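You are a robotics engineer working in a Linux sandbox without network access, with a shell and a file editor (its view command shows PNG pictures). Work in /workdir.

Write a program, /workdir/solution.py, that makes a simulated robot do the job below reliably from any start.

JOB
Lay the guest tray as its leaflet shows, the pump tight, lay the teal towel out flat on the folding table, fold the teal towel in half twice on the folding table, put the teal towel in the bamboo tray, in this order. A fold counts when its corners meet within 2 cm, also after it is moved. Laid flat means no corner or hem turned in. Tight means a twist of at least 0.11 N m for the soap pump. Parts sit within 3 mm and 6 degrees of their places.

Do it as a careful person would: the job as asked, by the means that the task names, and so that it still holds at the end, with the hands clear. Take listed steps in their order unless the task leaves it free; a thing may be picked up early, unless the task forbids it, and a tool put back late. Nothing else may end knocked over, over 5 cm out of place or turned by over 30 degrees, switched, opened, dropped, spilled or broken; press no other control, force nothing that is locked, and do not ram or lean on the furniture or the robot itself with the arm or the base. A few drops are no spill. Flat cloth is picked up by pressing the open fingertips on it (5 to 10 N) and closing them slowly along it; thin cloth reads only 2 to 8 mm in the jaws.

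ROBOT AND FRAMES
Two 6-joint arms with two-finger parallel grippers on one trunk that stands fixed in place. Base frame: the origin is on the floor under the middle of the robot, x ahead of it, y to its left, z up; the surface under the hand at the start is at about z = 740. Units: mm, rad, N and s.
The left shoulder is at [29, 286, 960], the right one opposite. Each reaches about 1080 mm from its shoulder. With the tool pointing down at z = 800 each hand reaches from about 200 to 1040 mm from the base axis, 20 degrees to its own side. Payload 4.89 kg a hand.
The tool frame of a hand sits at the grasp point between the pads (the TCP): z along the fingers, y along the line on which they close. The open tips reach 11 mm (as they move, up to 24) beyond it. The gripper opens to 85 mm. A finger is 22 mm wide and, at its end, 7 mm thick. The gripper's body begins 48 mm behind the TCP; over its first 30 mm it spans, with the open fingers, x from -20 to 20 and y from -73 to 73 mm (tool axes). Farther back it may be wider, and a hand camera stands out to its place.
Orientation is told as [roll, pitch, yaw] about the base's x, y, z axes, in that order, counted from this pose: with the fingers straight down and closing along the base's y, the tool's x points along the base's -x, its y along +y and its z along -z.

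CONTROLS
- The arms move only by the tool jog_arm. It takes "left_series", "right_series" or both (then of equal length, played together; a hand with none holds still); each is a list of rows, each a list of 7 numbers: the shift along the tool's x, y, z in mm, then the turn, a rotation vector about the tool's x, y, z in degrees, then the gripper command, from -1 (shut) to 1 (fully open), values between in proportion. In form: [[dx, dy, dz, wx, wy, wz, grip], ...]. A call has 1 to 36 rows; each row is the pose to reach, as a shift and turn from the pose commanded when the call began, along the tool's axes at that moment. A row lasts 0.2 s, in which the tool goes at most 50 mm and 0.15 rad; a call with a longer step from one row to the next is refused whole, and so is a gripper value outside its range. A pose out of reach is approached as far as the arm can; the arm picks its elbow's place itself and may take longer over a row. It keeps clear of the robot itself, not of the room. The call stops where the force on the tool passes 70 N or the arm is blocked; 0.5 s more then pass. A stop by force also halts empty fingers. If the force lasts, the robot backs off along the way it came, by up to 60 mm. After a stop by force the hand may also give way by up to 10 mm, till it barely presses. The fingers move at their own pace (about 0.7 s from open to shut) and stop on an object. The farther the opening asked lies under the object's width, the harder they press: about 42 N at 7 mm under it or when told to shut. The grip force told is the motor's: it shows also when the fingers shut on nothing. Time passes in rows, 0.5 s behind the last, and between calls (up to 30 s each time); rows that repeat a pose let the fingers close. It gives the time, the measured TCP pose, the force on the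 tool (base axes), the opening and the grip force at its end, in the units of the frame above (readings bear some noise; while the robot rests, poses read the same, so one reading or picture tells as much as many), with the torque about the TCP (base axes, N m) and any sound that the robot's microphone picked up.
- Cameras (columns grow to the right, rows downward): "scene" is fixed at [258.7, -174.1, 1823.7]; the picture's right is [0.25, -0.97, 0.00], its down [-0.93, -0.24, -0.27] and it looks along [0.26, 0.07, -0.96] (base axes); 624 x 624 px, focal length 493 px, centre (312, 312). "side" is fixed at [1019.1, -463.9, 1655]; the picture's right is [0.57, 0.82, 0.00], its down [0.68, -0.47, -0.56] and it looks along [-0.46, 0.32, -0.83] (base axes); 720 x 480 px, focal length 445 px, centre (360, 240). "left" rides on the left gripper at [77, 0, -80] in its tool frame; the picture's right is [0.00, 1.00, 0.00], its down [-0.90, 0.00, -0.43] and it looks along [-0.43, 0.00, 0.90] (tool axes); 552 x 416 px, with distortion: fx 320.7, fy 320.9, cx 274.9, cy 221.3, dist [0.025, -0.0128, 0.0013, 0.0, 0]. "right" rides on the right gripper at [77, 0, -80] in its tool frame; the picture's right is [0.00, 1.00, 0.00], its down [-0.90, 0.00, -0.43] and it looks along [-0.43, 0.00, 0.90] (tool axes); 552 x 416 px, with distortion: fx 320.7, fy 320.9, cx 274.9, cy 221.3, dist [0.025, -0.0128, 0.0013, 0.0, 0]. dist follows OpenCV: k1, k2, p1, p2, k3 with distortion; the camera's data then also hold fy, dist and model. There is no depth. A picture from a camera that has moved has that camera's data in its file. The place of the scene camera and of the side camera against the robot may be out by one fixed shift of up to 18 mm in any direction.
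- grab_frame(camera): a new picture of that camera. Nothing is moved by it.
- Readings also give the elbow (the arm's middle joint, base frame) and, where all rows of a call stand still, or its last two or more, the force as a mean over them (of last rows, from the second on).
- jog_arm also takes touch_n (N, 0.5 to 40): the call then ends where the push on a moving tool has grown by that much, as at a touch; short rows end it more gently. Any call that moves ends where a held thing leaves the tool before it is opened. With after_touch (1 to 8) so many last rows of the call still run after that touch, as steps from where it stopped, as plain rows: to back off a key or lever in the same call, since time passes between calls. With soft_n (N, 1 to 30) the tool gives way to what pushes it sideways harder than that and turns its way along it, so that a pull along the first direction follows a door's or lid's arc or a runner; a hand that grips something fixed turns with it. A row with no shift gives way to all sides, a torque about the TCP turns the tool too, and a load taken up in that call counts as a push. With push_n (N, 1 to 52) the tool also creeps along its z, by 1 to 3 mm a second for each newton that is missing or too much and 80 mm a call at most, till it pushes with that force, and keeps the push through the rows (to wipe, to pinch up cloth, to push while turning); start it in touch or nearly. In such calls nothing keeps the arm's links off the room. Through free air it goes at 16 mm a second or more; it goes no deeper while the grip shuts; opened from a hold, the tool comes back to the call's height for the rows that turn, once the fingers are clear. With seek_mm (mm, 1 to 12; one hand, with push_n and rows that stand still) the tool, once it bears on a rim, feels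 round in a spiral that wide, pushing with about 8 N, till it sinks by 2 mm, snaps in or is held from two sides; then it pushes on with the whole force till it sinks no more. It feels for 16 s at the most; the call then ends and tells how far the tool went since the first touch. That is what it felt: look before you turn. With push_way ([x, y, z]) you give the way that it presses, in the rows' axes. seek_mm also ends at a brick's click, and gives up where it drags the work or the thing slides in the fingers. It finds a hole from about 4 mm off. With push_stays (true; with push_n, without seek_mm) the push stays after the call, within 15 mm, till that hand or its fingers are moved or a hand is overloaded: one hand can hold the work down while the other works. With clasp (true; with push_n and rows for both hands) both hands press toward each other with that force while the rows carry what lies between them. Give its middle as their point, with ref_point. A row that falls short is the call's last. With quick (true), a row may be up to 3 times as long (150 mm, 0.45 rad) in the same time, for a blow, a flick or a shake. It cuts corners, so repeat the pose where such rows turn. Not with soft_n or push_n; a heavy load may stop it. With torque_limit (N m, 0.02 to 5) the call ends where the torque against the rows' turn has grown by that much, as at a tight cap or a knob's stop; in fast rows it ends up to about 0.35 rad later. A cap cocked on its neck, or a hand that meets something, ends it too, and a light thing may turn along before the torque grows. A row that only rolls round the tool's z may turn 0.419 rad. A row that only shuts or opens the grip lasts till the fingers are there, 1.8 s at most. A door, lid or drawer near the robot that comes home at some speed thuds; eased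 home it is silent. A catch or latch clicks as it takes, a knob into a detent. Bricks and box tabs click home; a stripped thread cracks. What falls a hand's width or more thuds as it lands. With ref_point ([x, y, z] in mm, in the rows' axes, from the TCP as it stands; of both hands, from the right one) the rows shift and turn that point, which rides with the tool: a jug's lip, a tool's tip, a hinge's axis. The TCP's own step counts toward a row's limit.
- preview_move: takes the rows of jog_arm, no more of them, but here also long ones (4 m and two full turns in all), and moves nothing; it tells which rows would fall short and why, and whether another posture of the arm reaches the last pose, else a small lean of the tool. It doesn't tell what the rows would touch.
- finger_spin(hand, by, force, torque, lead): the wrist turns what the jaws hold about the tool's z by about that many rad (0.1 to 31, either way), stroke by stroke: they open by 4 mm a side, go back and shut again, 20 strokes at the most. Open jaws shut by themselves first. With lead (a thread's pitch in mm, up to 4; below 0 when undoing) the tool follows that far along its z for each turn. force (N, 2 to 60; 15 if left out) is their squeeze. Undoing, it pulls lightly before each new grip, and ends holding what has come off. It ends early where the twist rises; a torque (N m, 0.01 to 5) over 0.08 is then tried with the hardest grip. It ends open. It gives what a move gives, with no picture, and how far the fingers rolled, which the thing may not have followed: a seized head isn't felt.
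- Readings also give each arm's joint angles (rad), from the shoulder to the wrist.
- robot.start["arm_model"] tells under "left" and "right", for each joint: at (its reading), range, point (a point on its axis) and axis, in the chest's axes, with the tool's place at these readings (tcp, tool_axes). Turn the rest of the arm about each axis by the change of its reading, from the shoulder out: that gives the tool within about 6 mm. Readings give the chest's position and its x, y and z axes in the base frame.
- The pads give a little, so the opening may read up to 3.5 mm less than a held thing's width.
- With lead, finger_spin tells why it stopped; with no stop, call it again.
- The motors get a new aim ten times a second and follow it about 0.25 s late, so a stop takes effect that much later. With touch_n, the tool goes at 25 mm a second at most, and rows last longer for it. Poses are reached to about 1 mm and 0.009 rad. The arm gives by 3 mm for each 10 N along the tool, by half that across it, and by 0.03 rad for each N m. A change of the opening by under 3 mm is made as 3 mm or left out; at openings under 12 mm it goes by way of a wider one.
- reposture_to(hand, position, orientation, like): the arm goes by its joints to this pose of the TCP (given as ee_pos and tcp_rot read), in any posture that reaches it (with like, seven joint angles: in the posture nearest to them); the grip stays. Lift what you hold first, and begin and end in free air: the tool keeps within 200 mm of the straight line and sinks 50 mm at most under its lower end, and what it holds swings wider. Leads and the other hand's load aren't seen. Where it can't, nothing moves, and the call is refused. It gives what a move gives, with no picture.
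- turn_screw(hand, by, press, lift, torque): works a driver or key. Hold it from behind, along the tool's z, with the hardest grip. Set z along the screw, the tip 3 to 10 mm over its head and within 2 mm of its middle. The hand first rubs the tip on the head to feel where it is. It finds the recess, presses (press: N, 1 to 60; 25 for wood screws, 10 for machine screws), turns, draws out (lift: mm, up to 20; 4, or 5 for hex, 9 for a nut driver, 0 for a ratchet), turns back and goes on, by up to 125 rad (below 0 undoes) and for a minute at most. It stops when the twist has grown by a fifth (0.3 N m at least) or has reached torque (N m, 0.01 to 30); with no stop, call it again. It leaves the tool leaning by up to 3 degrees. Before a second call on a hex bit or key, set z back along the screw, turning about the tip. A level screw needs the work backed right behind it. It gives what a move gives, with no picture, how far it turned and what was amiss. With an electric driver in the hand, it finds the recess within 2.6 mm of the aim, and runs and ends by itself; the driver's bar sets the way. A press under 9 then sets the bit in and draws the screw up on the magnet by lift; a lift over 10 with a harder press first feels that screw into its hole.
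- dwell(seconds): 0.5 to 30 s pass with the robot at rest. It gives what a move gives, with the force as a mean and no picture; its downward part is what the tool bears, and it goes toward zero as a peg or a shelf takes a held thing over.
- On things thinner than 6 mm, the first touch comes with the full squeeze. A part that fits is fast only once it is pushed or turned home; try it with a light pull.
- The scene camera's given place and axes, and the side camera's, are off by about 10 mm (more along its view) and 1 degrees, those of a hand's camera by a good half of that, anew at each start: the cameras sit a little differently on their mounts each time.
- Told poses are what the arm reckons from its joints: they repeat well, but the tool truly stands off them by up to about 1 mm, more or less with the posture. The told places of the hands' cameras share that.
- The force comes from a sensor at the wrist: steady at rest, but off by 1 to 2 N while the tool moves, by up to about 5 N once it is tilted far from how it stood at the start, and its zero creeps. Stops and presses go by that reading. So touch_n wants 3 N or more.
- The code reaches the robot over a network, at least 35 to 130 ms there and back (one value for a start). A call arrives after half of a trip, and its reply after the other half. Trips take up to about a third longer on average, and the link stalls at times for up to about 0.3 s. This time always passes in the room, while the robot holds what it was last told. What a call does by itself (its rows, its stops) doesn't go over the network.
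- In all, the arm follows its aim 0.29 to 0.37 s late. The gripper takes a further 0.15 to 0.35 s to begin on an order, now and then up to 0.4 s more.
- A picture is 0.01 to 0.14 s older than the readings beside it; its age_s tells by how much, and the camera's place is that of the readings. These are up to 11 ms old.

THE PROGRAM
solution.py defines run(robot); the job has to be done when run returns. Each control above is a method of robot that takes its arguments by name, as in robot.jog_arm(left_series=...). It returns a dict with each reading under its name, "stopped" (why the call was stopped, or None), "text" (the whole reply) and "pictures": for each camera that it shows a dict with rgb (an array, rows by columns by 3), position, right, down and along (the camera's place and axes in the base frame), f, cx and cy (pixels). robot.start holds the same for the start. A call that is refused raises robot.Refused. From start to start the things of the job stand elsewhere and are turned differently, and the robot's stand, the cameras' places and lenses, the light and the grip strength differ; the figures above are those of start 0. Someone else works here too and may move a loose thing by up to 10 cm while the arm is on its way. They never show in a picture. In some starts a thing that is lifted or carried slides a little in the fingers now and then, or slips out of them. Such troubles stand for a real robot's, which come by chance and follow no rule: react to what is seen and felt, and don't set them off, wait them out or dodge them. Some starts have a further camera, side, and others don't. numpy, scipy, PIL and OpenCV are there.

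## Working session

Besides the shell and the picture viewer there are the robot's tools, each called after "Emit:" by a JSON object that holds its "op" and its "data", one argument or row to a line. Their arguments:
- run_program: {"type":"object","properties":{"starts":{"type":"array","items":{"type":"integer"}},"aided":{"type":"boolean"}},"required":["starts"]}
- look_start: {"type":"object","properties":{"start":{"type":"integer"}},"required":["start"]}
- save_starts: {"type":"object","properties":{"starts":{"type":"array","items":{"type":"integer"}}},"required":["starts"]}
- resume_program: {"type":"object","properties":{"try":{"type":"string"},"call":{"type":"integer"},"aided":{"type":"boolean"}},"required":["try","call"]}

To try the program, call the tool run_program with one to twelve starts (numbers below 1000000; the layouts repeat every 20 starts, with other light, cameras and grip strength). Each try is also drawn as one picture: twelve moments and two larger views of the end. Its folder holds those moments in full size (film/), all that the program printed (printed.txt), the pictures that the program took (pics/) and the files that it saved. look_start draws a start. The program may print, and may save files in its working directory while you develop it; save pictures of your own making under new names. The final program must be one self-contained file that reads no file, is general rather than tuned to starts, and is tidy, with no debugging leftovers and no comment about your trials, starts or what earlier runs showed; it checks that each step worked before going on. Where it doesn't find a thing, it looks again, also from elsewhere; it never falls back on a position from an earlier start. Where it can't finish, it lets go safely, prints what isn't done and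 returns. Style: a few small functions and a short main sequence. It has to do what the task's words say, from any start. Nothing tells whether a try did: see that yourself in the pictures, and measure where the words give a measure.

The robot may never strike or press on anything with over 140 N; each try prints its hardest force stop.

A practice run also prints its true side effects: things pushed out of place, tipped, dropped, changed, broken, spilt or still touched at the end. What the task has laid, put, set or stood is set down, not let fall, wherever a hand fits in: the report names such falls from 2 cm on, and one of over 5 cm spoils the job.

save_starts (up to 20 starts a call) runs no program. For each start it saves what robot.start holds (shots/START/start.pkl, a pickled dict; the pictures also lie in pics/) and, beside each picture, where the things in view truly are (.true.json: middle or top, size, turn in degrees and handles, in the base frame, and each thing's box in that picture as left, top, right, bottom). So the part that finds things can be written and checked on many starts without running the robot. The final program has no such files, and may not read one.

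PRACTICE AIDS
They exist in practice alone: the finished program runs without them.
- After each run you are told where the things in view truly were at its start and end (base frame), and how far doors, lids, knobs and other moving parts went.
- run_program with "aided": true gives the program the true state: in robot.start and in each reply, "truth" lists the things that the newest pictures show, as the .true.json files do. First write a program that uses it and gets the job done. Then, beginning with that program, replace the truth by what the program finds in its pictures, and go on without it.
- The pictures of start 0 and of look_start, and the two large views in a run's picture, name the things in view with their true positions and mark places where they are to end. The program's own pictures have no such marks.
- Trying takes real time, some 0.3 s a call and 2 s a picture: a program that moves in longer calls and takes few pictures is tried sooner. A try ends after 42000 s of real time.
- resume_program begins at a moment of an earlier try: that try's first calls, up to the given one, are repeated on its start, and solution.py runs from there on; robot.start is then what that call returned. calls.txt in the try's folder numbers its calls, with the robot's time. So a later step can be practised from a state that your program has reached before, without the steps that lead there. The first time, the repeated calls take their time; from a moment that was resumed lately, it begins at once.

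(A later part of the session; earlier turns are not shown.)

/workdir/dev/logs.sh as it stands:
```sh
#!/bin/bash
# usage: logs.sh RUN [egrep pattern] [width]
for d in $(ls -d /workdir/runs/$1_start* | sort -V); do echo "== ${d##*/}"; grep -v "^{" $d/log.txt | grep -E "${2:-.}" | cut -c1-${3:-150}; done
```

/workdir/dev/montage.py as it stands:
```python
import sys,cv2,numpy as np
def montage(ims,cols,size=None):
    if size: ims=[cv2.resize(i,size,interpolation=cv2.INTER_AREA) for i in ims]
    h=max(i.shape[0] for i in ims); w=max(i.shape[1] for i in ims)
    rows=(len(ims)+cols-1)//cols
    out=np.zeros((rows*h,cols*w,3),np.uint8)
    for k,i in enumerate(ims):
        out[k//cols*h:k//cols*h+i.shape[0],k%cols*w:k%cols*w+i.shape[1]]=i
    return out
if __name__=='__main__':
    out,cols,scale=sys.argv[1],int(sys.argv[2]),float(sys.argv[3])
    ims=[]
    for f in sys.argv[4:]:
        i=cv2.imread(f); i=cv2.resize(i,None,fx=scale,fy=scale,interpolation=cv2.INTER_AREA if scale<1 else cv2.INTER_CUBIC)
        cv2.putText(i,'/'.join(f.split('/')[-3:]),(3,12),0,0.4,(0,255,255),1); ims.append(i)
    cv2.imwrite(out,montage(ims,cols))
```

```bash
cd /workdir; dev/logs.sh 014 | grep -v -E "calibration|tray \[|truth (soap dish|guest|square)" 
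```

```text
== 014_start0
   truth soap pump [556.0, 187.0, 801.0] yaw -5.0 tilt 0 [754.0, 848.0]
  61.8 locate bottle right [570.93, 256.3, 743.66, 1.48] 0.66
  90.4 inserted bottle [-0.03, -0.35, 0.2]
 108.0 seated bottle [-0.84, -0.31, 1.18, -1.28] 0.83
 118.1 on bottle [-7.75, 0.38, 32.0] 165.59 0.35
 132.5 standing [563.56, 187.34, 754.0] 3.05 0.51
 149.3 close [565.08, 186.27, 754.0] 3.05 0.61
 171.7 drop 0 0 False [0.22, 0.35, 40.3]
 174.2 dropped [0.32, 0.35, 3.9] [-0.4, -0.9, 1.7]
 186.9 on bottle [-0.29, 5.05, 32.0] 5.59 0.49
 200.0 stroke 180.37 [0.5, -0.7, -0.2] [-0.01, -0.06, 0.02] [0.5, -1.0, 5.3] False
 220.0 stroke 360.33 [0.3, 0.0, -1.9] [0.04, -0.09, 0.05] [2.0, -3.1, 5.1] False
 239.5 stroke 540.41 [0.7, -0.7, -3.3] [0.03, -0.02, 0.02] [0.6, -1.2, 5.2] False
 256.6 stroke 720.44 [0.1, -0.7, -5.0] [0.09, 0.06, 0.01] [0.9, -2.7, 5.6] False
 276.2 stroke 900.52 [0.2, -0.2, -4.9] [-0.06, -0.15, 0.05] [2.3, -2.5, 5.4] False
 295.3 stroke 1080.71 [1.3, -0.7, -5.4] [-0.08, -0.04, 0.05] [2.2, -0.8, 4.4] False
 311.0 stroke 1260.97 [0.1, 0.0, -5.2] [0.02, -0.01, 0.05] [1.0, -3.0, 3.6] False
 325.7 stroke 1440.93 [0.4, -0.6, -5.3] [-0.03, -0.01, 0.04] [0.2, -1.2, 4.6] False
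 341.2 trouble mount_pump the pump does not get tight
 369.4 on bottle [-12.07, -3.07, 32.0] -34.41 0.23
 384.0 standing [640.68, 51.52, 754.0] 3.49 0.5
 400.2 close [636.86, 55.39, 754.0] 3.14 0.39
 400.2 lying [453.57, 185.03, 773.68] [0.04, 0.95, -0.3] 0.21
 421.2 standing [632.6, 53.08, 754.0] 3.49 0.44
 437.9 close [632.06, 55.48, 754.0] 3.23 0.31
 437.9 lying [452.15, -84.6, 761.34] [0.69, 0.62, 0.37] 0.26
 457.7 standing [355.07, 199.82, 754.0] 4.63 0.28
 457.7 lying [509.34, -50.01, 784.06] [0.85, -0.51, 0.09] 0.41
 473.3 close [681.49, -60.55, 756.64] [-0.59, -0.72, 0.37] 0.26
 491.3 standing [827.52, 430.43, 754.0] 0.35 0.22
 491.3 lying [590.09, 500.62, 789.83] [1.0, -0.0, -0.01] 0.15
 506.2 standing [394.51, 432.82, 754.0] 1.13 0.23
 506.2 lying [425.93, 501.06, 784.59] [1.0, 0.01, 0.05] 0.15
 525.1 standing [835.19, -270.97, 754.0] 1.48 0.41
 537.0 close [854.09, -285.23, 754.0] 1.48 0.31
 537.0 lying [685.3, -60.89, 756.43] [-0.66, -0.59, 0.47] 0.64
 564.0 close [666.53, -76.95, 774.36] [-0.72, -0.69, 0.04] 0.38
 583.8 standing [558.21, -106.34, 754.0] 5.76 0.3
 583.8 lying [498.74, -337.36, 757.12] [-0.98, 0.17, 0.11] 0.32
 598.4 standing [666.46, -430.39, 754.0] 3.4 0.28
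 598.4 lying [535.65, -562.19, 761.53] [0.99, -0.14, -0.01] 0.51
 612.2 close [536.13, -563.26, 762.07] [0.99, -0.14, -0.02] 0.51
 627.6 standing [399.06, -517.77, 754.0] 2.01 0.24
 627.6 lying [567.5, -569.81, 761.67] [-0.99, 0.17, 0.01] 0.56
 651.9 close [590.29, -572.63, 761.77] [-0.98, 0.18, -0.03] 0.45
 651.9 trouble mount_pump the pump is not to be seen
 673.4 on bottle [-7.68, -3.97, 32.0] -24.41 0.23
 687.9 standing [640.7, 51.28, 754.0] 3.4 0.5
 704.1 close [636.53, 55.01, 754.0] 3.14 0.35
 704.1 lying [453.39, 184.56, 771.22] [0.04, 0.96, -0.28] 0.22
 723.7 standing [631.08, 50.32, 754.0] 2.01 0.42
 740.4 close [636.7, 59.69, 754.0] 3.4 0.42
 740.4 lying [453.94, -83.02, 763.36] [0.79, 0.61, 0.1] 0.26
 759.4 standing [429.11, 218.26, 754.0] 5.32 0.27
 759.4 lying [509.85, -47.91, 789.71] [0.84, -0.54, -0.0] 0.35
 773.8 close [687.47, 107.95, 792.61] [0.52, 0.69, -0.51] 0.23
 790.9 standing [741.47, 430.39, 754.0] 5.85 0.23
 790.9 lying [595.88, 501.33, 789.24] [1.0, 0.0, -0.0] 0.16
 805.8 standing [450.21, 427.26, 754.0] 0.96 0.22
 805.8 lying [472.87, 410.81, 741.14] [-0.97, -0.03, 0.24] 0.08
 824.0 standing [614.83, -122.01, 754.0] 5.59 0.31
 824.0 lying [683.89, -62.33, 759.61] [-0.67, -0.61, 0.42] 0.65
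 850.0 close [666.79, -77.26, 773.65] [-0.72, -0.68, 0.09] 0.45
 869.9 standing [558.17, -106.29, 754.0] 2.53 0.29
 869.9 lying [536.8, -343.04, 758.98] [-0.98, 0.2, 0.06] 0.35
 884.9 standing [664.67, -431.05, 754.0] 5.85 0.29
 884.9 lying [537.08, -562.47, 760.83] [0.99, -0.14, -0.01] 0.49
 898.9 close [535.81, -562.99, 760.66] [0.99, -0.14, 0.0] 0.43
 914.5 standing [581.48, -522.56, 754.0] 1.48 0.24
 914.5 lying [578.11, -571.33, 761.96] [-0.99, 0.17, 0.02] 0.56
 939.2 close [588.8, -572.5, 761.62] [-0.98, 0.18, -0.03] 0.47
 939.2 trouble mount_pump the pump is not to be seen
 946.9 FAILED the pump is not to be seen
   truth soap pump [628.0, 51.0, 821.0] yaw 15.0 tilt 12 [770.0, 872.0]
== 014_start1
   truth soap pump [465.0, 342.0, 769.0] yaw 133.0 tilt 111 [738.0, 799.0]
  64.4 locate bottle left [673.85, 442.01, 745.07, -1.57] 0.87
 100.9 locate bottle right [557.91, 195.91, 741.33, -1.58] 0.85
 124.2 inserted bottle [0.03, -0.31, 1.5]
 142.2 seated bottle [-1.56, -0.1, 0.41, -0.5] 0.82
 152.4 on bottle [-7.53, -1.44, 32.0] 40.95 0.32
 167.7 standing [485.28, 361.61, 754.0] 0.44 0.34
 167.7 lying [444.86, 308.53, 756.89] [0.63, 0.67, 0.39] 0.53
 183.9 close [438.54, 304.67, 785.32] [0.69, 0.63, -0.35] 0.95
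 195.0 tube 30 False [0.35, 0.24, -0.23]
 219.1 handed [2.3, 1.6, 0.0] [-0.9, -2.6, 0.3]
 233.1 drop 0 0 False [0.07, -0.18, 39.9]
 235.6 dropped [0.27, -0.28, 3.1] [-1.7, 0.0, 1.8]
 248.5 on bottle [3.98, -4.09, 32.0] 165.95 0.4
 248.5 trouble mount_pump the pump does not stand on the bottle
 266.2 on bottle [3.76, -4.06, 32.0] 165.95 0.43
 281.1 stroke 180.2 [-1.2, 0.5, 1.4] [0.05, -0.13, 0.04] [-3.7, 2.7, 6.5] False
 298.4 stroke 360.16 [-0.4, 0.7, -1.8] [0.02, -0.09, 0.03] [-2.2, 1.7, 5.5] False
 318.2 stroke 540.24 [-1.1, 0.3, -2.5] [-0.02, -0.01, 0.04] [-3.7, 0.6, 6.1] False
 335.6 stroke 720.44 [0.2, 0.6, -6.5] [0.07, -0.08, 0.05] [-1.8, 2.9, 3.9] False
 350.9 twist 82.31 [-0.09, 0.0, -0.04] -0.01
 353.1 twist 45.07 [-0.02, -0.04, -0.04] -0.01
 354.8 twist 15.79 [0.01, -0.16, -0.01] -0.01
 356.2 twist 0.49 [-0.09, -0.16, 0.02] -0.01
 356.2 stroke 899.94 [2.5, -2.1, -6.7] [-0.09, -0.16, 0.02] [-0.3, 0.5, 1.4] False
 370.1 twist 116.57 [-0.05, -0.07, -0.08] 0.04
 372.3 twist 77.9 [-0.03, -0.11, -0.03] 0.04
 374.6 twist 36.47 [-0.08, -0.14, -0.03] 0.04
 376.6 stroke 1079.45 [1.0, -0.8, -7.2] [-0.05, -0.16, 0.17] [-1.0, 0.1, 4.0] False
 394.1 twist 125.4 [-0.08, -0.08, 0.0] 0.01
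 395.5 twist 101.39 [-0.07, -0.14, -0.03] 0.01
 396.9 twist 83.06 [-0.1, -0.14, -0.03] 0.01
 398.7 twist 52.0 [-0.07, -0.06, -0.03] 0.01
 398.7 stroke 1207.45 [-0.1, -0.4, -7.1] [-0.07, -0.06, -0.03] [-0.4, 0.5, 1.2] False
 408.4 twist 178.97 [-0.1, -0.02, 0.01] 0.06
 411.1 twist 111.99 [-0.02, -0.07, -0.01] 0.06
 413.5 twist 71.08 [-0.09, -0.16, 0.01] 0.06
 415.6 twist 31.2 [-0.22, -0.13, -0.02] 0.06
 415.6 stroke 1356.25 [-1.0, -0.1, -7.1] [-0.22, -0.13, -0.02] [-1.6, 0.1, 1.3] False
 425.8 trouble mount_pump the pump does not get tight
 456.7 on bottle [-5.79, -3.06, 32.0] -39.05 0.23
 472.1 standing [567.36, 198.32, 754.0] 1.05 0.45
 489.2 close [563.74, 202.89, 754.0] 1.13 0.56
 494.4 trouble mount_pump the fingers met something on their way down
 499.1 FAILED the fingers met something on their way down
   truth soap pump [565.0, 212.0, 814.0] yaw 250.0 tilt 0 [767.0, 861.0]
== 014_start3
   truth soap pump [561.0, 100.0, 751.0] yaw -16.0 tilt 90 [728.0, 775.0]
  59.2 locate bottle right [579.64, 250.02, 744.12, 0.03] 0.71
  82.6 inserted bottle [-0.74, 0.61, -0.2]
  99.7 seated bottle [0.01, 0.72, 1.11, 0.34] 0.7
 109.5 on bottle [-6.63, 0.43, 32.0] -21.95 0.31
 123.5 standing [572.76, 182.51, 754.0] 3.58 0.33
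 123.5 lying [607.99, 92.45, 751.29] [-0.94, 0.3, 0.13] 0.87
 147.9 close [606.99, 94.39, 756.31] [-0.96, 0.28, -0.0] 0.96
 164.2 tube 30 False [-0.22, 0.11, -0.06]
 183.9 handed [-2.2, 0.1, -1.0] [0.7, 1.5, 2.0]
 198.8 drop 0 0 False [-0.26, -0.62, 40.1]
 201.3 dropped [-0.06, -0.12, 3.8] [0.3, -0.4, -0.2]
 214.0 on bottle [-4.73, -2.05, 32.0] 158.05 0.55
 229.8 stroke 180.08 [0.7, 0.0, -1.1] [0.09, -0.12, 0.04] [-0.2, 1.1, 3.7] False
 247.0 stroke 360.05 [1.0, 0.3, 0.4] [-0.01, -0.16, 0.04] [2.8, 0.5, 6.3] False
 266.1 stroke 540.13 [0.5, -0.4, -3.2] [0.1, 0.03, 0.03] [-1.3, 0.0, 6.8] False
 284.9 stroke 720.61 [0.4, 0.5, -5.1] [0.05, -0.02, 0.04] [0.6, 2.0, 4.8] False
 303.4 stroke 900.58 [0.1, 0.2, -4.1] [0.15, -0.06, 0.04] [-1.8, 0.0, 5.0] False
 322.8 stroke 1080.37 [1.2, 1.0, -3.6] [0.09, -0.09, 0.05] [2.9, 0.9, 5.9] False
 341.7 stroke 1260.16 [0.5, 0.1, -5.8] [0.08, -0.07, 0.07] [2.6, 1.6, 3.7] False
 355.6 twist 171.98 [0.01, 0.05, -0.01] 0.01
 356.7 twist 162.07 [0.02, 0.01, -0.01] 0.01
 357.8 twist 150.66 [0.13, 0.0, -0.02] 0.01
 358.9 twist 140.18 [0.08, -0.01, -0.05] 0.01
 358.9 stroke 1299.98 [2.2, 1.2, -6.1] [0.08, -0.01, -0.05] [-1.3, -0.6, 1.9] False
 365.1 trouble mount_pump the pump does not get tight
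 396.2 on bottle [-11.08, 7.07, 32.0] 143.05 0.19
 411.7 standing [676.55, 47.68, 754.0] 1.48 0.4
 429.8 close [674.37, 55.25, 754.0] 1.66 0.45
 429.8 lying [460.31, 14.55, 774.89] [0.07, -0.96, -0.28] 0.14
 449.6 standing [673.48, 45.41, 754.0] 1.92 0.44
 466.4 close [676.19, 53.02, 754.0] 1.66 0.47
 475.3 trouble mount_pump the fingers met something on their way down
 493.6 on bottle [8.89, -7.62, 32.0] -1.95 0.18
 508.7 standing [674.83, 48.91, 754.0] 1.66 0.49
 525.6 close [676.25, 52.13, 754.0] 1.66 0.4
 525.6 lying [465.63, 28.06, 774.92] [-0.09, -0.97, -0.23] 0.12
 545.4 standing [674.13, 45.16, 754.0] 1.66 0.41
 561.9 close [674.29, 54.92, 754.0] 1.57 0.45
 571.0 trouble mount_pump the fingers met something on their way down
 575.6 FAILED the fingers met something on their way down
   truth soap pump [671.0, 61.0, 819.0] yaw -89.0 tilt 0 [772.0, 866.0]
== 014_start4
   truth soap pump [390.0, 370.0, 764.0] yaw 53.0 tilt 104 [737.0, 791.0]
  80.4 locate bottle left [580.06, 320.64, 743.39, -0.06] 0.38
  89.3 locate bottle left [580.05, 320.42, 742.91, 1.51] 0.37
  98.2 locate bottle left [579.97, 320.62, 743.18, 1.5] 0.46
 102.5 trouble lay_part the bottle is not seen well enough to be gripped
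 112.5 locate bottle left [579.95, 320.75, 743.72, -0.09] 0.55
 135.7 inserted bottle [0.27, 0.3, 0.3]
 156.8 seated bottle [0.19, -0.58, 1.08, -0.47] 0.75
 166.9 on bottle [-6.7, -1.07, 32.0] -29.48 0.32
 182.1 standing [418.61, 343.94, 754.0] 2.71 0.29
 182.1 lying [357.69, 380.04, 766.23] [0.86, -0.51, 0.01] 0.27
 197.4 standing [567.95, 58.16, 754.0] 6.02 0.26
 197.4 lying [359.98, 381.06, 768.09] [0.79, -0.61, 0.01] 0.24
 212.6 standing [397.27, 372.35, 754.0] 0.87 0.36
 212.6 lying [358.03, 377.52, 771.56] [0.84, -0.5, -0.23] 0.31
 227.8 standing [598.23, 63.26, 754.0] 2.97 0.33
 227.8 lying [526.36, 58.92, 751.6] [0.84, -0.03, 0.54] 0.16
 243.2 standing [707.44, 609.94, 754.0] 2.62 0.24
 243.2 lying [616.28, 521.8, 788.68] [1.0, -0.01, 0.01] 0.15
 261.9 standing [520.45, -42.87, 754.0] 5.06 0.32
 261.9 lying [492.87, -151.11, 761.09] [-1.0, 0.09, -0.02] 0.22
 277.0 standing [666.36, -214.9, 754.0] 1.92 0.46
 277.0 lying [531.19, -151.77, 761.27] [1.0, -0.09, 0.01] 0.15
 292.0 standing [345.13, -463.74, 754.0] 1.31 0.22
 292.0 lying [544.06, -377.1, 761.21] [0.99, -0.06, -0.1] 0.67
 306.6 close [535.89, -374.53, 761.44] [0.99, -0.1, 0.02] 0.34
 322.6 standing [683.69, -389.69, 754.0] 1.05 0.22
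 322.6 lying [541.27, -373.63, 760.55] [1.0, -0.09, -0.02] 0.43
 337.4 close [527.34, -373.55, 761.56] [1.0, -0.1, -0.01] 0.33
 337.4 trouble mount_pump the pump is not to be seen
 358.9 on bottle [-6.69, -0.97, 32.0] -29.48 0.33
 373.4 standing [419.33, 345.0, 754.0] 5.85 0.31
 373.4 lying [357.78, 379.8, 770.56] [0.84, -0.49, -0.24] 0.28
 388.7 standing [533.89, 76.94, 754.0] 5.67 0.26
 388.7 lying [359.81, 380.08, 768.89] [0.81, -0.59, -0.01] 0.21
 403.9 standing [398.31, 372.91, 754.0] 1.22 0.36
 403.9 lying [357.48, 377.77, 772.16] [0.85, -0.48, -0.22] 0.39
 418.6 close [360.21, 377.24, 770.93] [0.85, -0.49, -0.2] 0.28
 435.7 standing [598.23, 62.8, 754.0] 2.97 0.36
 435.7 lying [615.01, -24.96, 782.19] [-0.47, 0.88, 0.08] 0.1
 451.4 standing [593.33, 517.97, 754.0] 5.85 0.25
 451.4 lying [608.79, 522.67, 792.25] [1.0, -0.01, -0.04] 0.15
 470.4 standing [519.29, -41.9, 754.0] 5.06 0.31
 470.4 lying [492.96, -151.47, 761.81] [-0.99, 0.1, -0.04] 0.22
 485.9 standing [665.4, -215.98, 754.0] 2.62 0.47
 485.9 lying [535.34, -152.15, 761.99] [0.99, -0.1, 0.0] 0.16
 500.7 standing [304.59, -499.93, 754.0] 5.85 0.22
 500.7 lying [542.68, -377.18, 761.38] [0.99, -0.07, -0.09] 0.65
 515.8 close [539.97, -374.74, 761.79] [1.0, -0.1, 0.01] 0.34
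 531.8 standing [682.45, -389.59, 754.0] 0.96 0.21
 531.8 lying [545.85, -373.98, 760.72] [1.0, -0.09, -0.05] 0.41
 545.9 close [536.29, -374.49, 761.63] [1.0, -0.09, -0.01] 0.34
 545.9 trouble mount_pump the pump is not to be seen
 566.5 on bottle [-6.97, -1.16, 32.0] -24.48 0.34
 581.0 standing [419.01, 344.04, 754.0] 2.62 0.28
 581.0 lying [358.06, 379.24, 769.92] [0.85, -0.47, -0.21] 0.23
 595.8 standing [567.39, 58.14, 754.0] 2.71 0.25
 595.8 lying [359.98, 380.58, 768.94] [0.79, -0.61, 0.0] 0.24
 610.4 standing [398.22, 373.71, 754.0] 0.87 0.36
 610.4 lying [357.95, 378.02, 772.05] [0.83, -0.5, -0.23] 0.26
 625.0 standing [597.74, 62.83, 754.0] 2.97 0.33
 625.0 lying [526.13, 59.1, 751.71] [0.85, -0.03, 0.53] 0.13
 639.5 standing [707.4, 517.03, 754.0] 3.58 0.24
 639.5 lying [585.37, 521.52, 786.9] [1.0, -0.0, 0.05] 0.15
 657.6 standing [519.98, -42.7, 754.0] 5.06 0.29
 657.6 lying [492.33, -151.15, 761.47] [-0.99, 0.1, -0.05] 0.22
 672.3 standing [665.59, -215.9, 754.0] 2.71 0.48
 672.3 lying [528.76, -151.65, 762.72] [1.0, -0.1, -0.02] 0.16
 686.8 standing [344.89, -464.04, 754.0] 1.31 0.22
 686.8 lying [543.13, -376.94, 760.72] [0.99, -0.07, -0.09] 0.66
 700.8 close [535.09, -374.19, 761.22] [0.99, -0.1, 0.01] 0.35
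 716.2 standing [684.5, -398.37, 754.0] 1.05 0.2
 716.2 lying [541.31, -373.7, 761.35] [0.99, -0.08, -0.07] 0.42
 730.3 close [538.68, -374.57, 761.23] [1.0, -0.09, -0.01] 0.3
 730.3 trouble mount_pump the pump is not to be seen
 737.5 FAILED the pump is not to be seen
   truth soap pump [390.0, 370.0, 764.0] yaw 53.0 tilt 104 [737.0, 791.0]
== 014_start5
   truth soap pump [440.0, 295.0, 752.0] yaw -75.0 tilt 90 [728.0, 775.0]
  58.9 locate bottle right [516.55, 246.91, 745.06, 0.03] 0.93
  81.5 inserted bottle [0.72, 0.14, 1.3]
  99.5 seated bottle [1.13, -0.06, 1.3, -0.47] 0.78
 109.3 on bottle [-5.71, -0.45, 32.0] 36.94 0.35
 123.5 standing [432.18, 275.4, 754.0] 1.83 0.32
 123.5 lying [462.04, 246.78, 753.33] [-0.28, 0.96, 0.1] 0.73
 150.7 close [460.73, 252.23, 756.05] [-0.26, 0.97, -0.0] 0.9
 161.3 tube 30 True [0.06, -0.5, 5.17]
 172.3 trouble mount_pump stopped in row 1 (left hand): the held thing left the tool; the commanded pose is now the measured one
 192.2 on bottle [-5.8, -0.27, 32.0] 36.94 0.36
 207.1 standing [511.24, 182.7, 754.0] 3.05 0.34
 207.1 lying [642.32, 26.07, 767.49] [0.6, -0.78, 0.18] 0.14
 222.2 standing [501.77, 171.24, 754.0] 3.49 0.28
 222.2 lying [684.57, -29.76, 762.5] [-0.63, 0.68, 0.39] 0.23
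 237.2 standing [661.87, 34.28, 754.0] 5.5 0.29
 237.2 lying [660.26, 1.54, 771.67] [0.59, -0.76, -0.26] 0.35
 251.7 close [514.3, -199.59, 782.74] [-0.94, -0.19, -0.28] 0.26
 269.0 standing [457.59, 391.99, 754.0] 2.97 0.22
 269.0 lying [390.53, 442.66, 793.6] [1.0, -0.01, -0.06] 0.18
 284.3 standing [580.32, 421.18, 754.0] 6.2 0.24
 284.3 lying [560.97, 441.09, 783.57] [0.99, 0.02, 0.1] 0.18
 302.4 standing [477.64, -123.62, 754.0] 5.67 0.24
 302.4 lying [639.55, 14.56, 761.44] [0.82, -0.57, -0.11] 0.26
 317.4 standing [831.68, -155.16, 754.0] 4.1 0.53
 329.2 close [833.97, -157.1, 754.0] 2.09 0.28
 329.2 lying [604.51, -114.23, 757.71] [-0.74, -0.59, 0.32] 0.31
 344.8 standing [401.02, -531.98, 754.0] 2.62 0.24
 344.8 lying [568.01, -506.65, 761.92] [-0.94, -0.3, -0.14] 0.09
 360.2 standing [667.22, -461.37, 754.0] 1.4 0.24
 360.2 lying [544.28, -515.07, 755.78] [0.94, 0.32, 0.14] 0.34
 360.2 trouble mount_pump the pump is not to be seen
 380.4 on bottle [-5.66, -0.23, 32.0] 36.94 0.37
 394.4 standing [511.09, 182.76, 754.0] 3.05 0.35
 394.4 lying [641.03, 28.23, 770.78] [0.58, -0.8, 0.13] 0.15
 409.3 standing [509.97, 175.72, 754.0] 0.96 0.26
 409.3 lying [684.42, -30.09, 761.82] [-0.61, 0.68, 0.39] 0.24
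 424.4 standing [661.89, 34.25, 754.0] 5.5 0.3
 424.4 lying [660.09, 1.15, 771.68] [0.59, -0.76, -0.28] 0.44
 439.1 close [514.34, -200.93, 781.75] [-0.95, -0.17, -0.26] 0.26
 456.8 standing [434.26, 426.44, 754.0] 0.35 0.22
 456.8 lying [483.27, 487.16, 785.2] [-1.0, -0.02, -0.05] 0.16
 472.3 standing [776.21, 426.32, 754.0] 0.35 0.23
 472.3 lying [561.06, 440.84, 785.36] [1.0, 0.02, 0.06] 0.18
 491.2 standing [476.11, -123.49, 754.0] 5.93 0.22
 491.2 lying [641.51, 13.4, 761.62] [0.8, -0.58, -0.14] 0.28
 506.0 standing [832.78, -158.25, 754.0] 2.27 0.4
 517.7 close [835.49, -159.21, 754.0] 2.01 0.28
 517.7 lying [604.54, -114.51, 757.73] [-0.73, -0.58, 0.37] 0.31
 533.4 standing [402.16, -531.4, 754.0] 2.53 0.23
 533.4 lying [571.69, -505.43, 760.43] [-0.95, -0.31, -0.05] 0.08
 548.0 standing [667.21, -461.48, 754.0] 1.4 0.24
 548.0 lying [543.45, -515.54, 761.44] [0.95, 0.32, -0.01] 0.31
 548.0 trouble mount_pump the pump is not to be seen
 555.2 FAILED the pump is not to be seen
   truth soap pump [683.0, -15.0, 758.0] yaw -11.0 tilt 104 [726.0, 790.0]
== 014_start9
   truth soap pump [496.0, 294.0, 771.0] yaw -36.0 tilt 118 [731.0, 812.0]
  61.5 locate bottle left [525.84, 402.59, 744.51, 1.54] 0.87
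  86.7 inserted bottle [0.15, 0.38, 4.6]
 108.0 seated bottle [-0.62, -0.1, 3.37, 0.49] 0.78
 118.0 on bottle [-7.13, -0.2, 32.0] 39.58 0.32
 132.1 standing [467.35, 309.88, 754.0] 1.31 0.36
 132.1 lying [495.52, 336.83, 785.78] [-0.15, -0.92, -0.37] 0.97
 153.8 close [511.13, 340.02, 763.13] [-0.48, -0.86, 0.18] 0.33
 171.9 standing [464.82, 358.0, 754.0] 4.89 0.28
 171.9 lying [497.7, 333.17, 784.33] [-0.17, -0.9, -0.39] 0.66
 193.9 close [511.37, 340.07, 762.78] [-0.5, -0.84, 0.21] 0.33
 212.2 standing [465.54, 270.87, 754.0] 4.54 0.32
 212.2 lying [495.47, 343.86, 780.01] [-0.25, -0.97, 0.06] 0.94
 234.3 close [513.91, 337.79, 756.92] [-0.36, -0.93, -0.06] 0.33
 252.6 standing [667.7, 518.62, 754.0] 2.71 0.25
 252.6 lying [483.01, 327.97, 770.39] [0.06, -0.96, -0.27] 0.24
 267.9 standing [797.34, 156.71, 754.0] 6.02 0.42
 279.8 close [804.01, 142.09, 754.0] 5.15 0.18
 279.8 lying [481.42, 351.34, 768.84] [0.1, -0.99, 0.04] 0.32
 298.3 standing [579.87, -248.54, 754.0] 5.32 0.3
 298.3 lying [423.17, -229.87, 762.6] [-0.98, -0.19, -0.04] 0.36
 325.0 close [426.44, -229.34, 761.23] [-0.98, -0.2, -0.05] 0.34
 345.0 standing [588.15, -249.53, 754.0] 0.96 0.41
 345.0 lying [446.41, 65.54, 753.29] [0.48, -0.7, 0.53] 0.09
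 360.2 standing [363.91, -458.54, 754.0] 2.18 0.23
 360.2 lying [499.73, -441.48, 759.41] [0.98, 0.2, 0.02] 0.48
 375.2 close [500.14, -440.91, 761.85] [0.98, 0.19, -0.02] 0.42
 390.4 standing [647.13, -429.57, 754.0] 3.23 0.22
 390.4 lying [513.07, -437.14, 758.93] [0.99, 0.15, 0.06] 0.14
 390.4 trouble mount_pump the pump is not to be seen
 411.1 on bottle [-6.94, 0.03, 32.0] -30.42 0.32
 424.8 standing [467.38, 309.92, 754.0] 1.22 0.35
 424.8 lying [495.8, 336.5, 784.85] [-0.16, -0.92, -0.36] 0.97
 447.1 close [511.41, 339.68, 763.31] [-0.49, -0.85, 0.18] 0.33
 465.9 standing [464.92, 359.37, 754.0] 4.97 0.27
 465.9 lying [495.91, 335.79, 789.19] [-0.15, -0.9, -0.41] 0.66
 488.6 close [510.48, 340.02, 763.03] [-0.46, -0.87, 0.18] 0.33
 507.2 standing [465.97, 270.9, 754.0] 1.4 0.32
 507.2 lying [495.22, 343.57, 780.52] [-0.24, -0.97, 0.07] 0.94
 529.1 close [515.09, 339.65, 755.22] [-0.4, -0.91, 0.03] 0.32
 547.7 standing [667.18, 569.75, 754.0] 0.52 0.23
 547.7 lying [483.0, 329.03, 771.34] [0.06, -0.96, -0.27] 0.23
 562.5 standing [807.1, 121.4, 754.0] 5.93 0.37
 562.5 lying [480.98, 351.54, 766.97] [0.1, -0.99, 0.04] 0.32
 580.8 standing [579.67, -249.8, 754.0] 5.41 0.33
 580.8 lying [423.65, -230.37, 761.68] [-0.98, -0.19, -0.09] 0.35
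 606.8 close [404.24, -233.52, 762.45] [-0.98, -0.21, -0.07] 0.34
 628.2 standing [587.94, -248.68, 754.0] 0.96 0.41
 628.2 lying [447.83, 65.7, 751.85] [0.45, -0.74, 0.5] 0.08
 642.7 standing [365.29, -458.01, 754.0] 2.27 0.23
 642.7 lying [505.57, -439.92, 763.24] [0.97, 0.18, -0.15] 0.46
 657.0 close [502.22, -440.6, 761.72] [0.98, 0.19, -0.02] 0.41
 671.7 standing [646.01, -416.21, 754.0] 1.22 0.22
 671.7 lying [514.01, -435.07, 754.23] [0.99, 0.12, 0.1] 0.14
 671.7 trouble mount_pump the pump is not to be seen
 692.6 on bottle [-7.09, 0.04, 32.0] 34.58 0.33
 706.3 standing [514.89, 338.15, 754.0] 1.05 0.34
 706.3 lying [495.29, 337.07, 786.85] [-0.15, -0.92, -0.37] 0.97
 727.7 close [511.21, 339.63, 763.39] [-0.49, -0.85, 0.19] 0.33
 745.4 standing [464.77, 358.2, 754.0] 4.8 0.28
 745.4 lying [495.71, 336.27, 789.68] [-0.15, -0.9, -0.41] 0.67
 766.6 close [510.73, 340.55, 763.69] [-0.47, -0.87, 0.16] 0.32
 784.8 standing [465.72, 271.07, 754.0] 4.54 0.33
 784.8 lying [494.82, 343.06, 781.58] [-0.24, -0.97, 0.06] 0.95
 806.4 close [512.47, 338.61, 759.74] [-0.34, -0.93, -0.1] 0.33
 824.1 standing [667.19, 570.02, 754.0] 0.52 0.24
 824.1 lying [483.16, 328.49, 770.75] [0.04, -0.96, -0.28] 0.24
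 838.9 standing [805.78, 121.58, 754.0] 6.02 0.38
 850.7 close [807.92, 111.16, 754.0] 5.32 0.17
 850.7 lying [480.39, 352.36, 766.41] [0.1, -0.99, 0.03] 0.32
 868.8 standing [579.97, -249.79, 754.0] 5.32 0.33
 868.8 lying [423.61, -230.02, 763.64] [-0.98, -0.19, -0.09] 0.36
 895.0 close [409.37, -232.77, 761.96] [-0.98, -0.21, -0.06] 0.36
 914.7 standing [807.12, -87.99, 754.0] 2.53 0.46
 926.6 close [805.32, -88.62, 754.0] 1.75 0.26
 926.6 lying [480.67, -216.82, 772.32] [-0.94, -0.24, -0.26] 0.06
 941.8 standing [365.23, -457.97, 754.0] 2.27 0.23
 941.8 lying [506.74, -439.72, 764.2] [0.97, 0.18, -0.17] 0.46
 956.5 close [502.16, -440.44, 761.87] [0.98, 0.19, -0.03] 0.44
 971.5 standing [647.59, -429.48, 754.0] 1.13 0.22
 971.5 lying [513.69, -437.71, 760.17] [0.99, 0.14, 0.06] 0.14
 971.5 trouble mount_pump the pump is not to be seen
 979.8 FAILED the pump is not to be seen
   truth soap pump [496.0, 294.0, 771.0] yaw -37.0 tilt 118 [731.0, 812.0]
```

```bash
cd /workdir; for s in 4 9 5; do ls runs/014_start$s/pics | grep left.png | cut -c1-3| head -32| tr '\n' ' '; echo; done; grep -n "grab_frame" runs/014_start4/calls.txt | head -3;  grep "grab_frame" runs/014_start4/calls.txt | awk '{printf "%s@%s ", $1, $2}' | head -c 900
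```

```text
000 003 006 015 018 036 038 041 043 046 056 059 061 063 066 068 070 073 075 077 080 082 090 093 132 135 137 140 142 144 147 149 
000 003 006 025 028 030 033 035 046 048 091 094 096 099 101 105 108 110 112 115 117 121 124 126 128 131 133 137 140 142 144 147 
000 003 006 025 028 030 033 035 087 089 092 096 100 102 126 128 131 133 135 138 140 142 145 147 149 152 154 156 159 161 163 166 
1:1 0.1 s grab_frame
3:3 2.5 s grab_frame
4:4 2.6 s grab_frame
1@0.1 3@2.5 4@2.6 6@4.4 7@4.5 10@11.7 13@19.0 15@21.5 18@29.1 20@32.6 22@34.8 24@38.4 26@40.4 29@48.2 31@51.8 33@53.7 35@57.3 37@59.3 40@67.2 42@71.4 45@78.3 47@80.5 49@82.6 51@85.0 53@87.3 55@89.5 57@91.6 59@93.9 61@96.1 63@98.3 65@100.3 67@102.6 74@110.5 76@112.6 94@146.5 96@150.7 98@154.7 100@156.8 102@158.7 104@162.1 106@167.0 109@174.0 111@177.2 113@182.2 115@189.3 117@192.5 119@197.5 121@204.5 123@207.7 125@212.7 127@219.7 129@222.9 131@227.9 133@235.2 135@238.3 137@243.3 140@253.8 142@257.0 144@261.9 146@268.9 148@272.1 150@277.1 152@283.9 154@287.1 156@292.1 158@298.4 160@302.6 162@306.7 164@314.5 166@317.7 168@322.7 170@329.1 172@333.3 174@337.5 181@350.8 183@354.0 185@358.9 188@365.3 190@368.5 192@373.5 194@380.6 196@383.8 198@388.8 200@395.8 202@399.0 204@404.0 206@410.3 208@414.5 210@418.7 212@427.6 214@430.8 216@435.8 218@443.4 220@446.5 222@451.5 225@462.3 227@465.5 229@470
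```

```bash
cd /workdir; R=runs/014_start4/pics; Q=runs/014_start9/pics; python3 dev/montage.py view/m.png 3 0.8 $R/132_left.png $R/135_left.png $R/137_left.png $Q/091_left.png $Q/094_left.png $Q/096_left.png $Q/099_left.png $Q/101_left.png $Q/105_left.png
```

```text
(no output)
```

View /workdir/view/m.png

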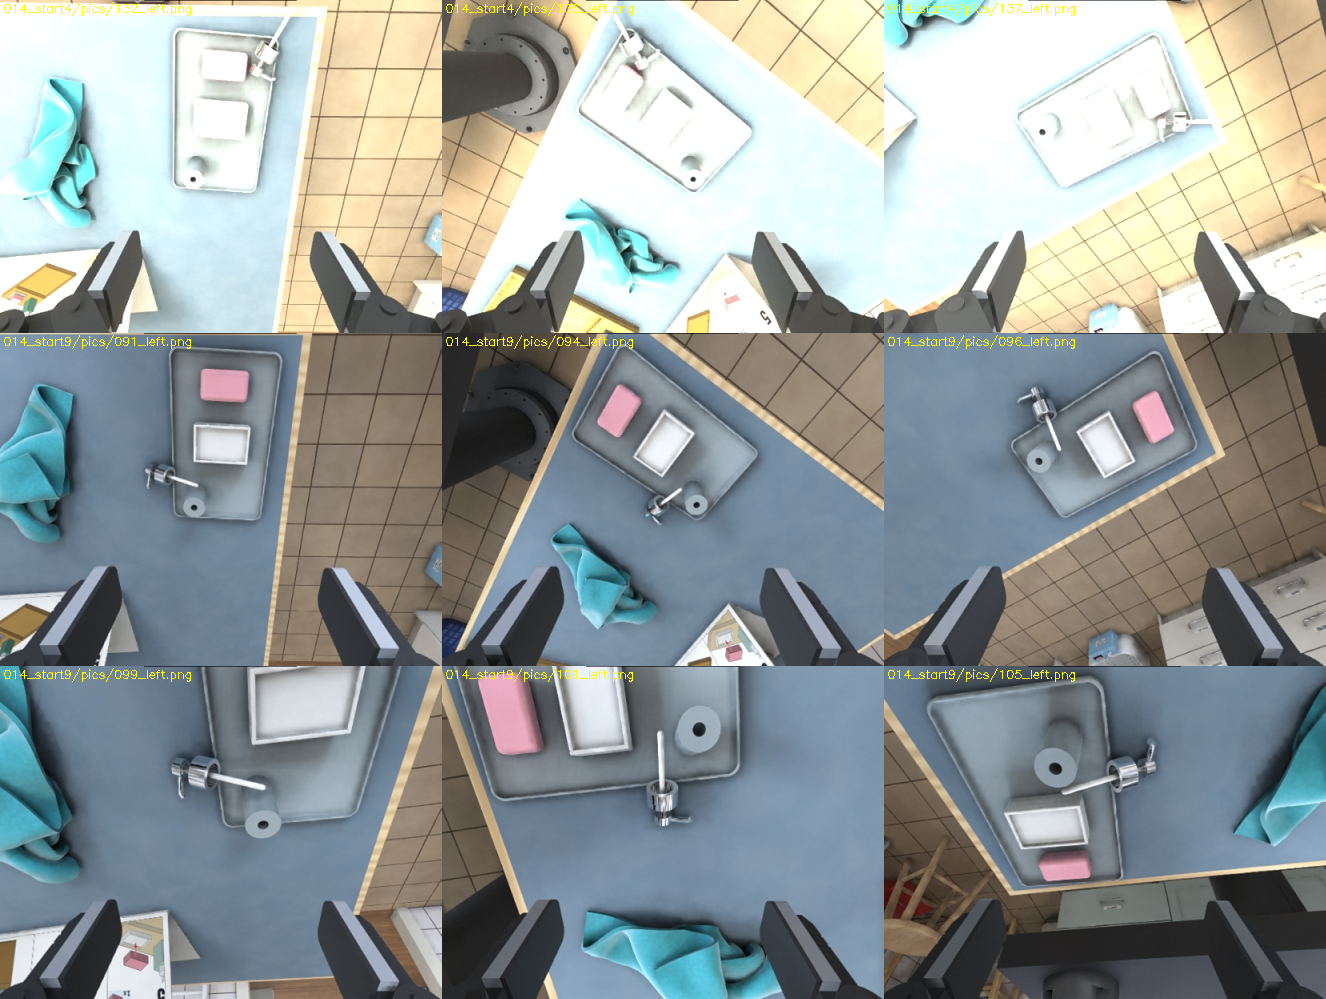

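```bash
cd /workdir; python3 - <<'E'
import cv2,glob,numpy as np
for d in sorted(glob.glob('shots/*'),key=lambda s:int(s[6:]))+sorted(glob.glob('runs/008*')):
    o=[]
    for h in ('left','right','scene'):
        i=cv2.imread(f'{d}/pics/000_{h}.png'); o.append('%3d/%4.1f%%'%(np.median(i.mean(2)),100*(i.min(2)>245).mean()))
    print(d[-8:],*o,end=' | ' if len(d)%1==0 and int(d.split('t')[-1].split('/')[-1])%2==0 else '\n')
print()
for h in ('left','right'):
    print(h,[(f.split('/')[-1][:3],int(np.median(cv2.imread(f).mean(2)))) for f in sorted(glob.glob(f'runs/014_start4/pics/*_{h}.png'))[:26]])
E
R=runs/014_start4/pics; python3 dev/montage.py view/m.png 4 0.6 $R/000_left.png $R/003_left.png $R/036_left.png $R/041_left.png $R/056_left.png $R/059_left.png $R/000_right.png $R/004_right.png
```

```text
shots/0 120/ 0.0% 104/ 0.0%  92/ 3.7% | shots/1 156/ 2.5% 140/ 2.4% 114/ 0.1%
shots/2 143/ 2.5% 127/ 0.0% 110/ 0.0% | shots/3 138/ 1.0% 141/ 2.9% 117/ 5.1%
shots/4 235/15.0% 133/ 0.0% 116/ 1.2% | shots/5 157/ 2.7% 118/ 0.0% 103/ 0.0%
shots/6 102/ 0.0% 107/ 3.9% 100/ 0.9% | shots/7 135/ 2.1% 137/ 1.3% 117/ 0.6%
shots/8 151/ 3.9% 107/ 0.0% 117/ 4.6% | shots/9 128/ 0.0% 132/ 4.7%  99/ 0.3%
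shots/10 131/ 0.1% 135/ 3.9% 116/ 0.6% | shots/11 125/ 0.1% 120/ 0.0% 101/ 0.0%
shots/12 131/ 3.0% 112/ 0.0%  89/ 2.1% | shots/13 145/ 1.9% 114/ 0.0% 128/ 5.8%
shots/14 149/ 0.0% 139/ 0.0% 134/ 3.0% | shots/15 147/ 1.0% 155/ 4.9% 120/ 3.0%
shots/16 133/ 0.1% 129/ 2.7% 101/ 1.8% | shots/17 125/ 3.3% 125/ 4.9% 105/ 0.0%
shots/18 134/ 0.0% 148/ 5.3% 143/ 4.1% | shots/19 125/ 1.0% 125/ 3.4% 122/ 4.5%
start101 146/ 3.2% 121/ 0.0% 116/ 4.3%
start103 152/ 1.7% 128/ 0.0% 108/ 0.0%
start104 144/ 2.5% 106/ 0.0% 108/ 1.8% | start105 119/ 0.0% 121/ 0.0%  93/ 2.3%
start106 146/ 0.5% 122/ 0.0% 117/ 0.0% | start109 149/ 0.0% 126/ 0.0% 123/ 0.7%
start110 119/ 0.0% 113/ 0.0% 101/ 0.0% | start112 129/ 0.0% 126/ 0.3% 108/ 0.5% | start113 115/ 0.0% 153/ 2.2% 113/ 1.5%
start114 136/ 2.7% 111/ 0.2% 120/ 2.3% | start116 139/ 0.0% 133/ 0.0% 123/ 4.6% | start117 120/ 0.0% 111/ 0.0%  95/ 0.2%

left [('000', 235), ('003', 230), ('006', 224), ('015', 239), ('018', 207), ('036', 246), ('038', 217), ('041', 220), ('043', 226), ('046', 245), ('056', 248), ('059', 243), ('061', 245), ('063', 205), ('066', 251), ('068', 244), ('070', 243), ('073', 191), ('075', 247), ('077', 235), ('080', 246), ('082', 213), ('090', 240), ('093', 234), ('132', 226), ('135', 239)]
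right [('000', 133), ('004', 127), ('007', 148), ('011', 133), ('022', 142), ('024', 154), ('027', 128), ('029', 144), ('032', 134), ('050', 135), ('052', 136), ('115', 139), ('117', 128), ('120', 131), ('122', 133), ('124', 127), ('126', 126), ('129', 124), ('169', 138), ('171', 134), ('173', 128), ('176', 143), ('178', 140), ('180', 138), ('183', 151), ('185', 142)]
```

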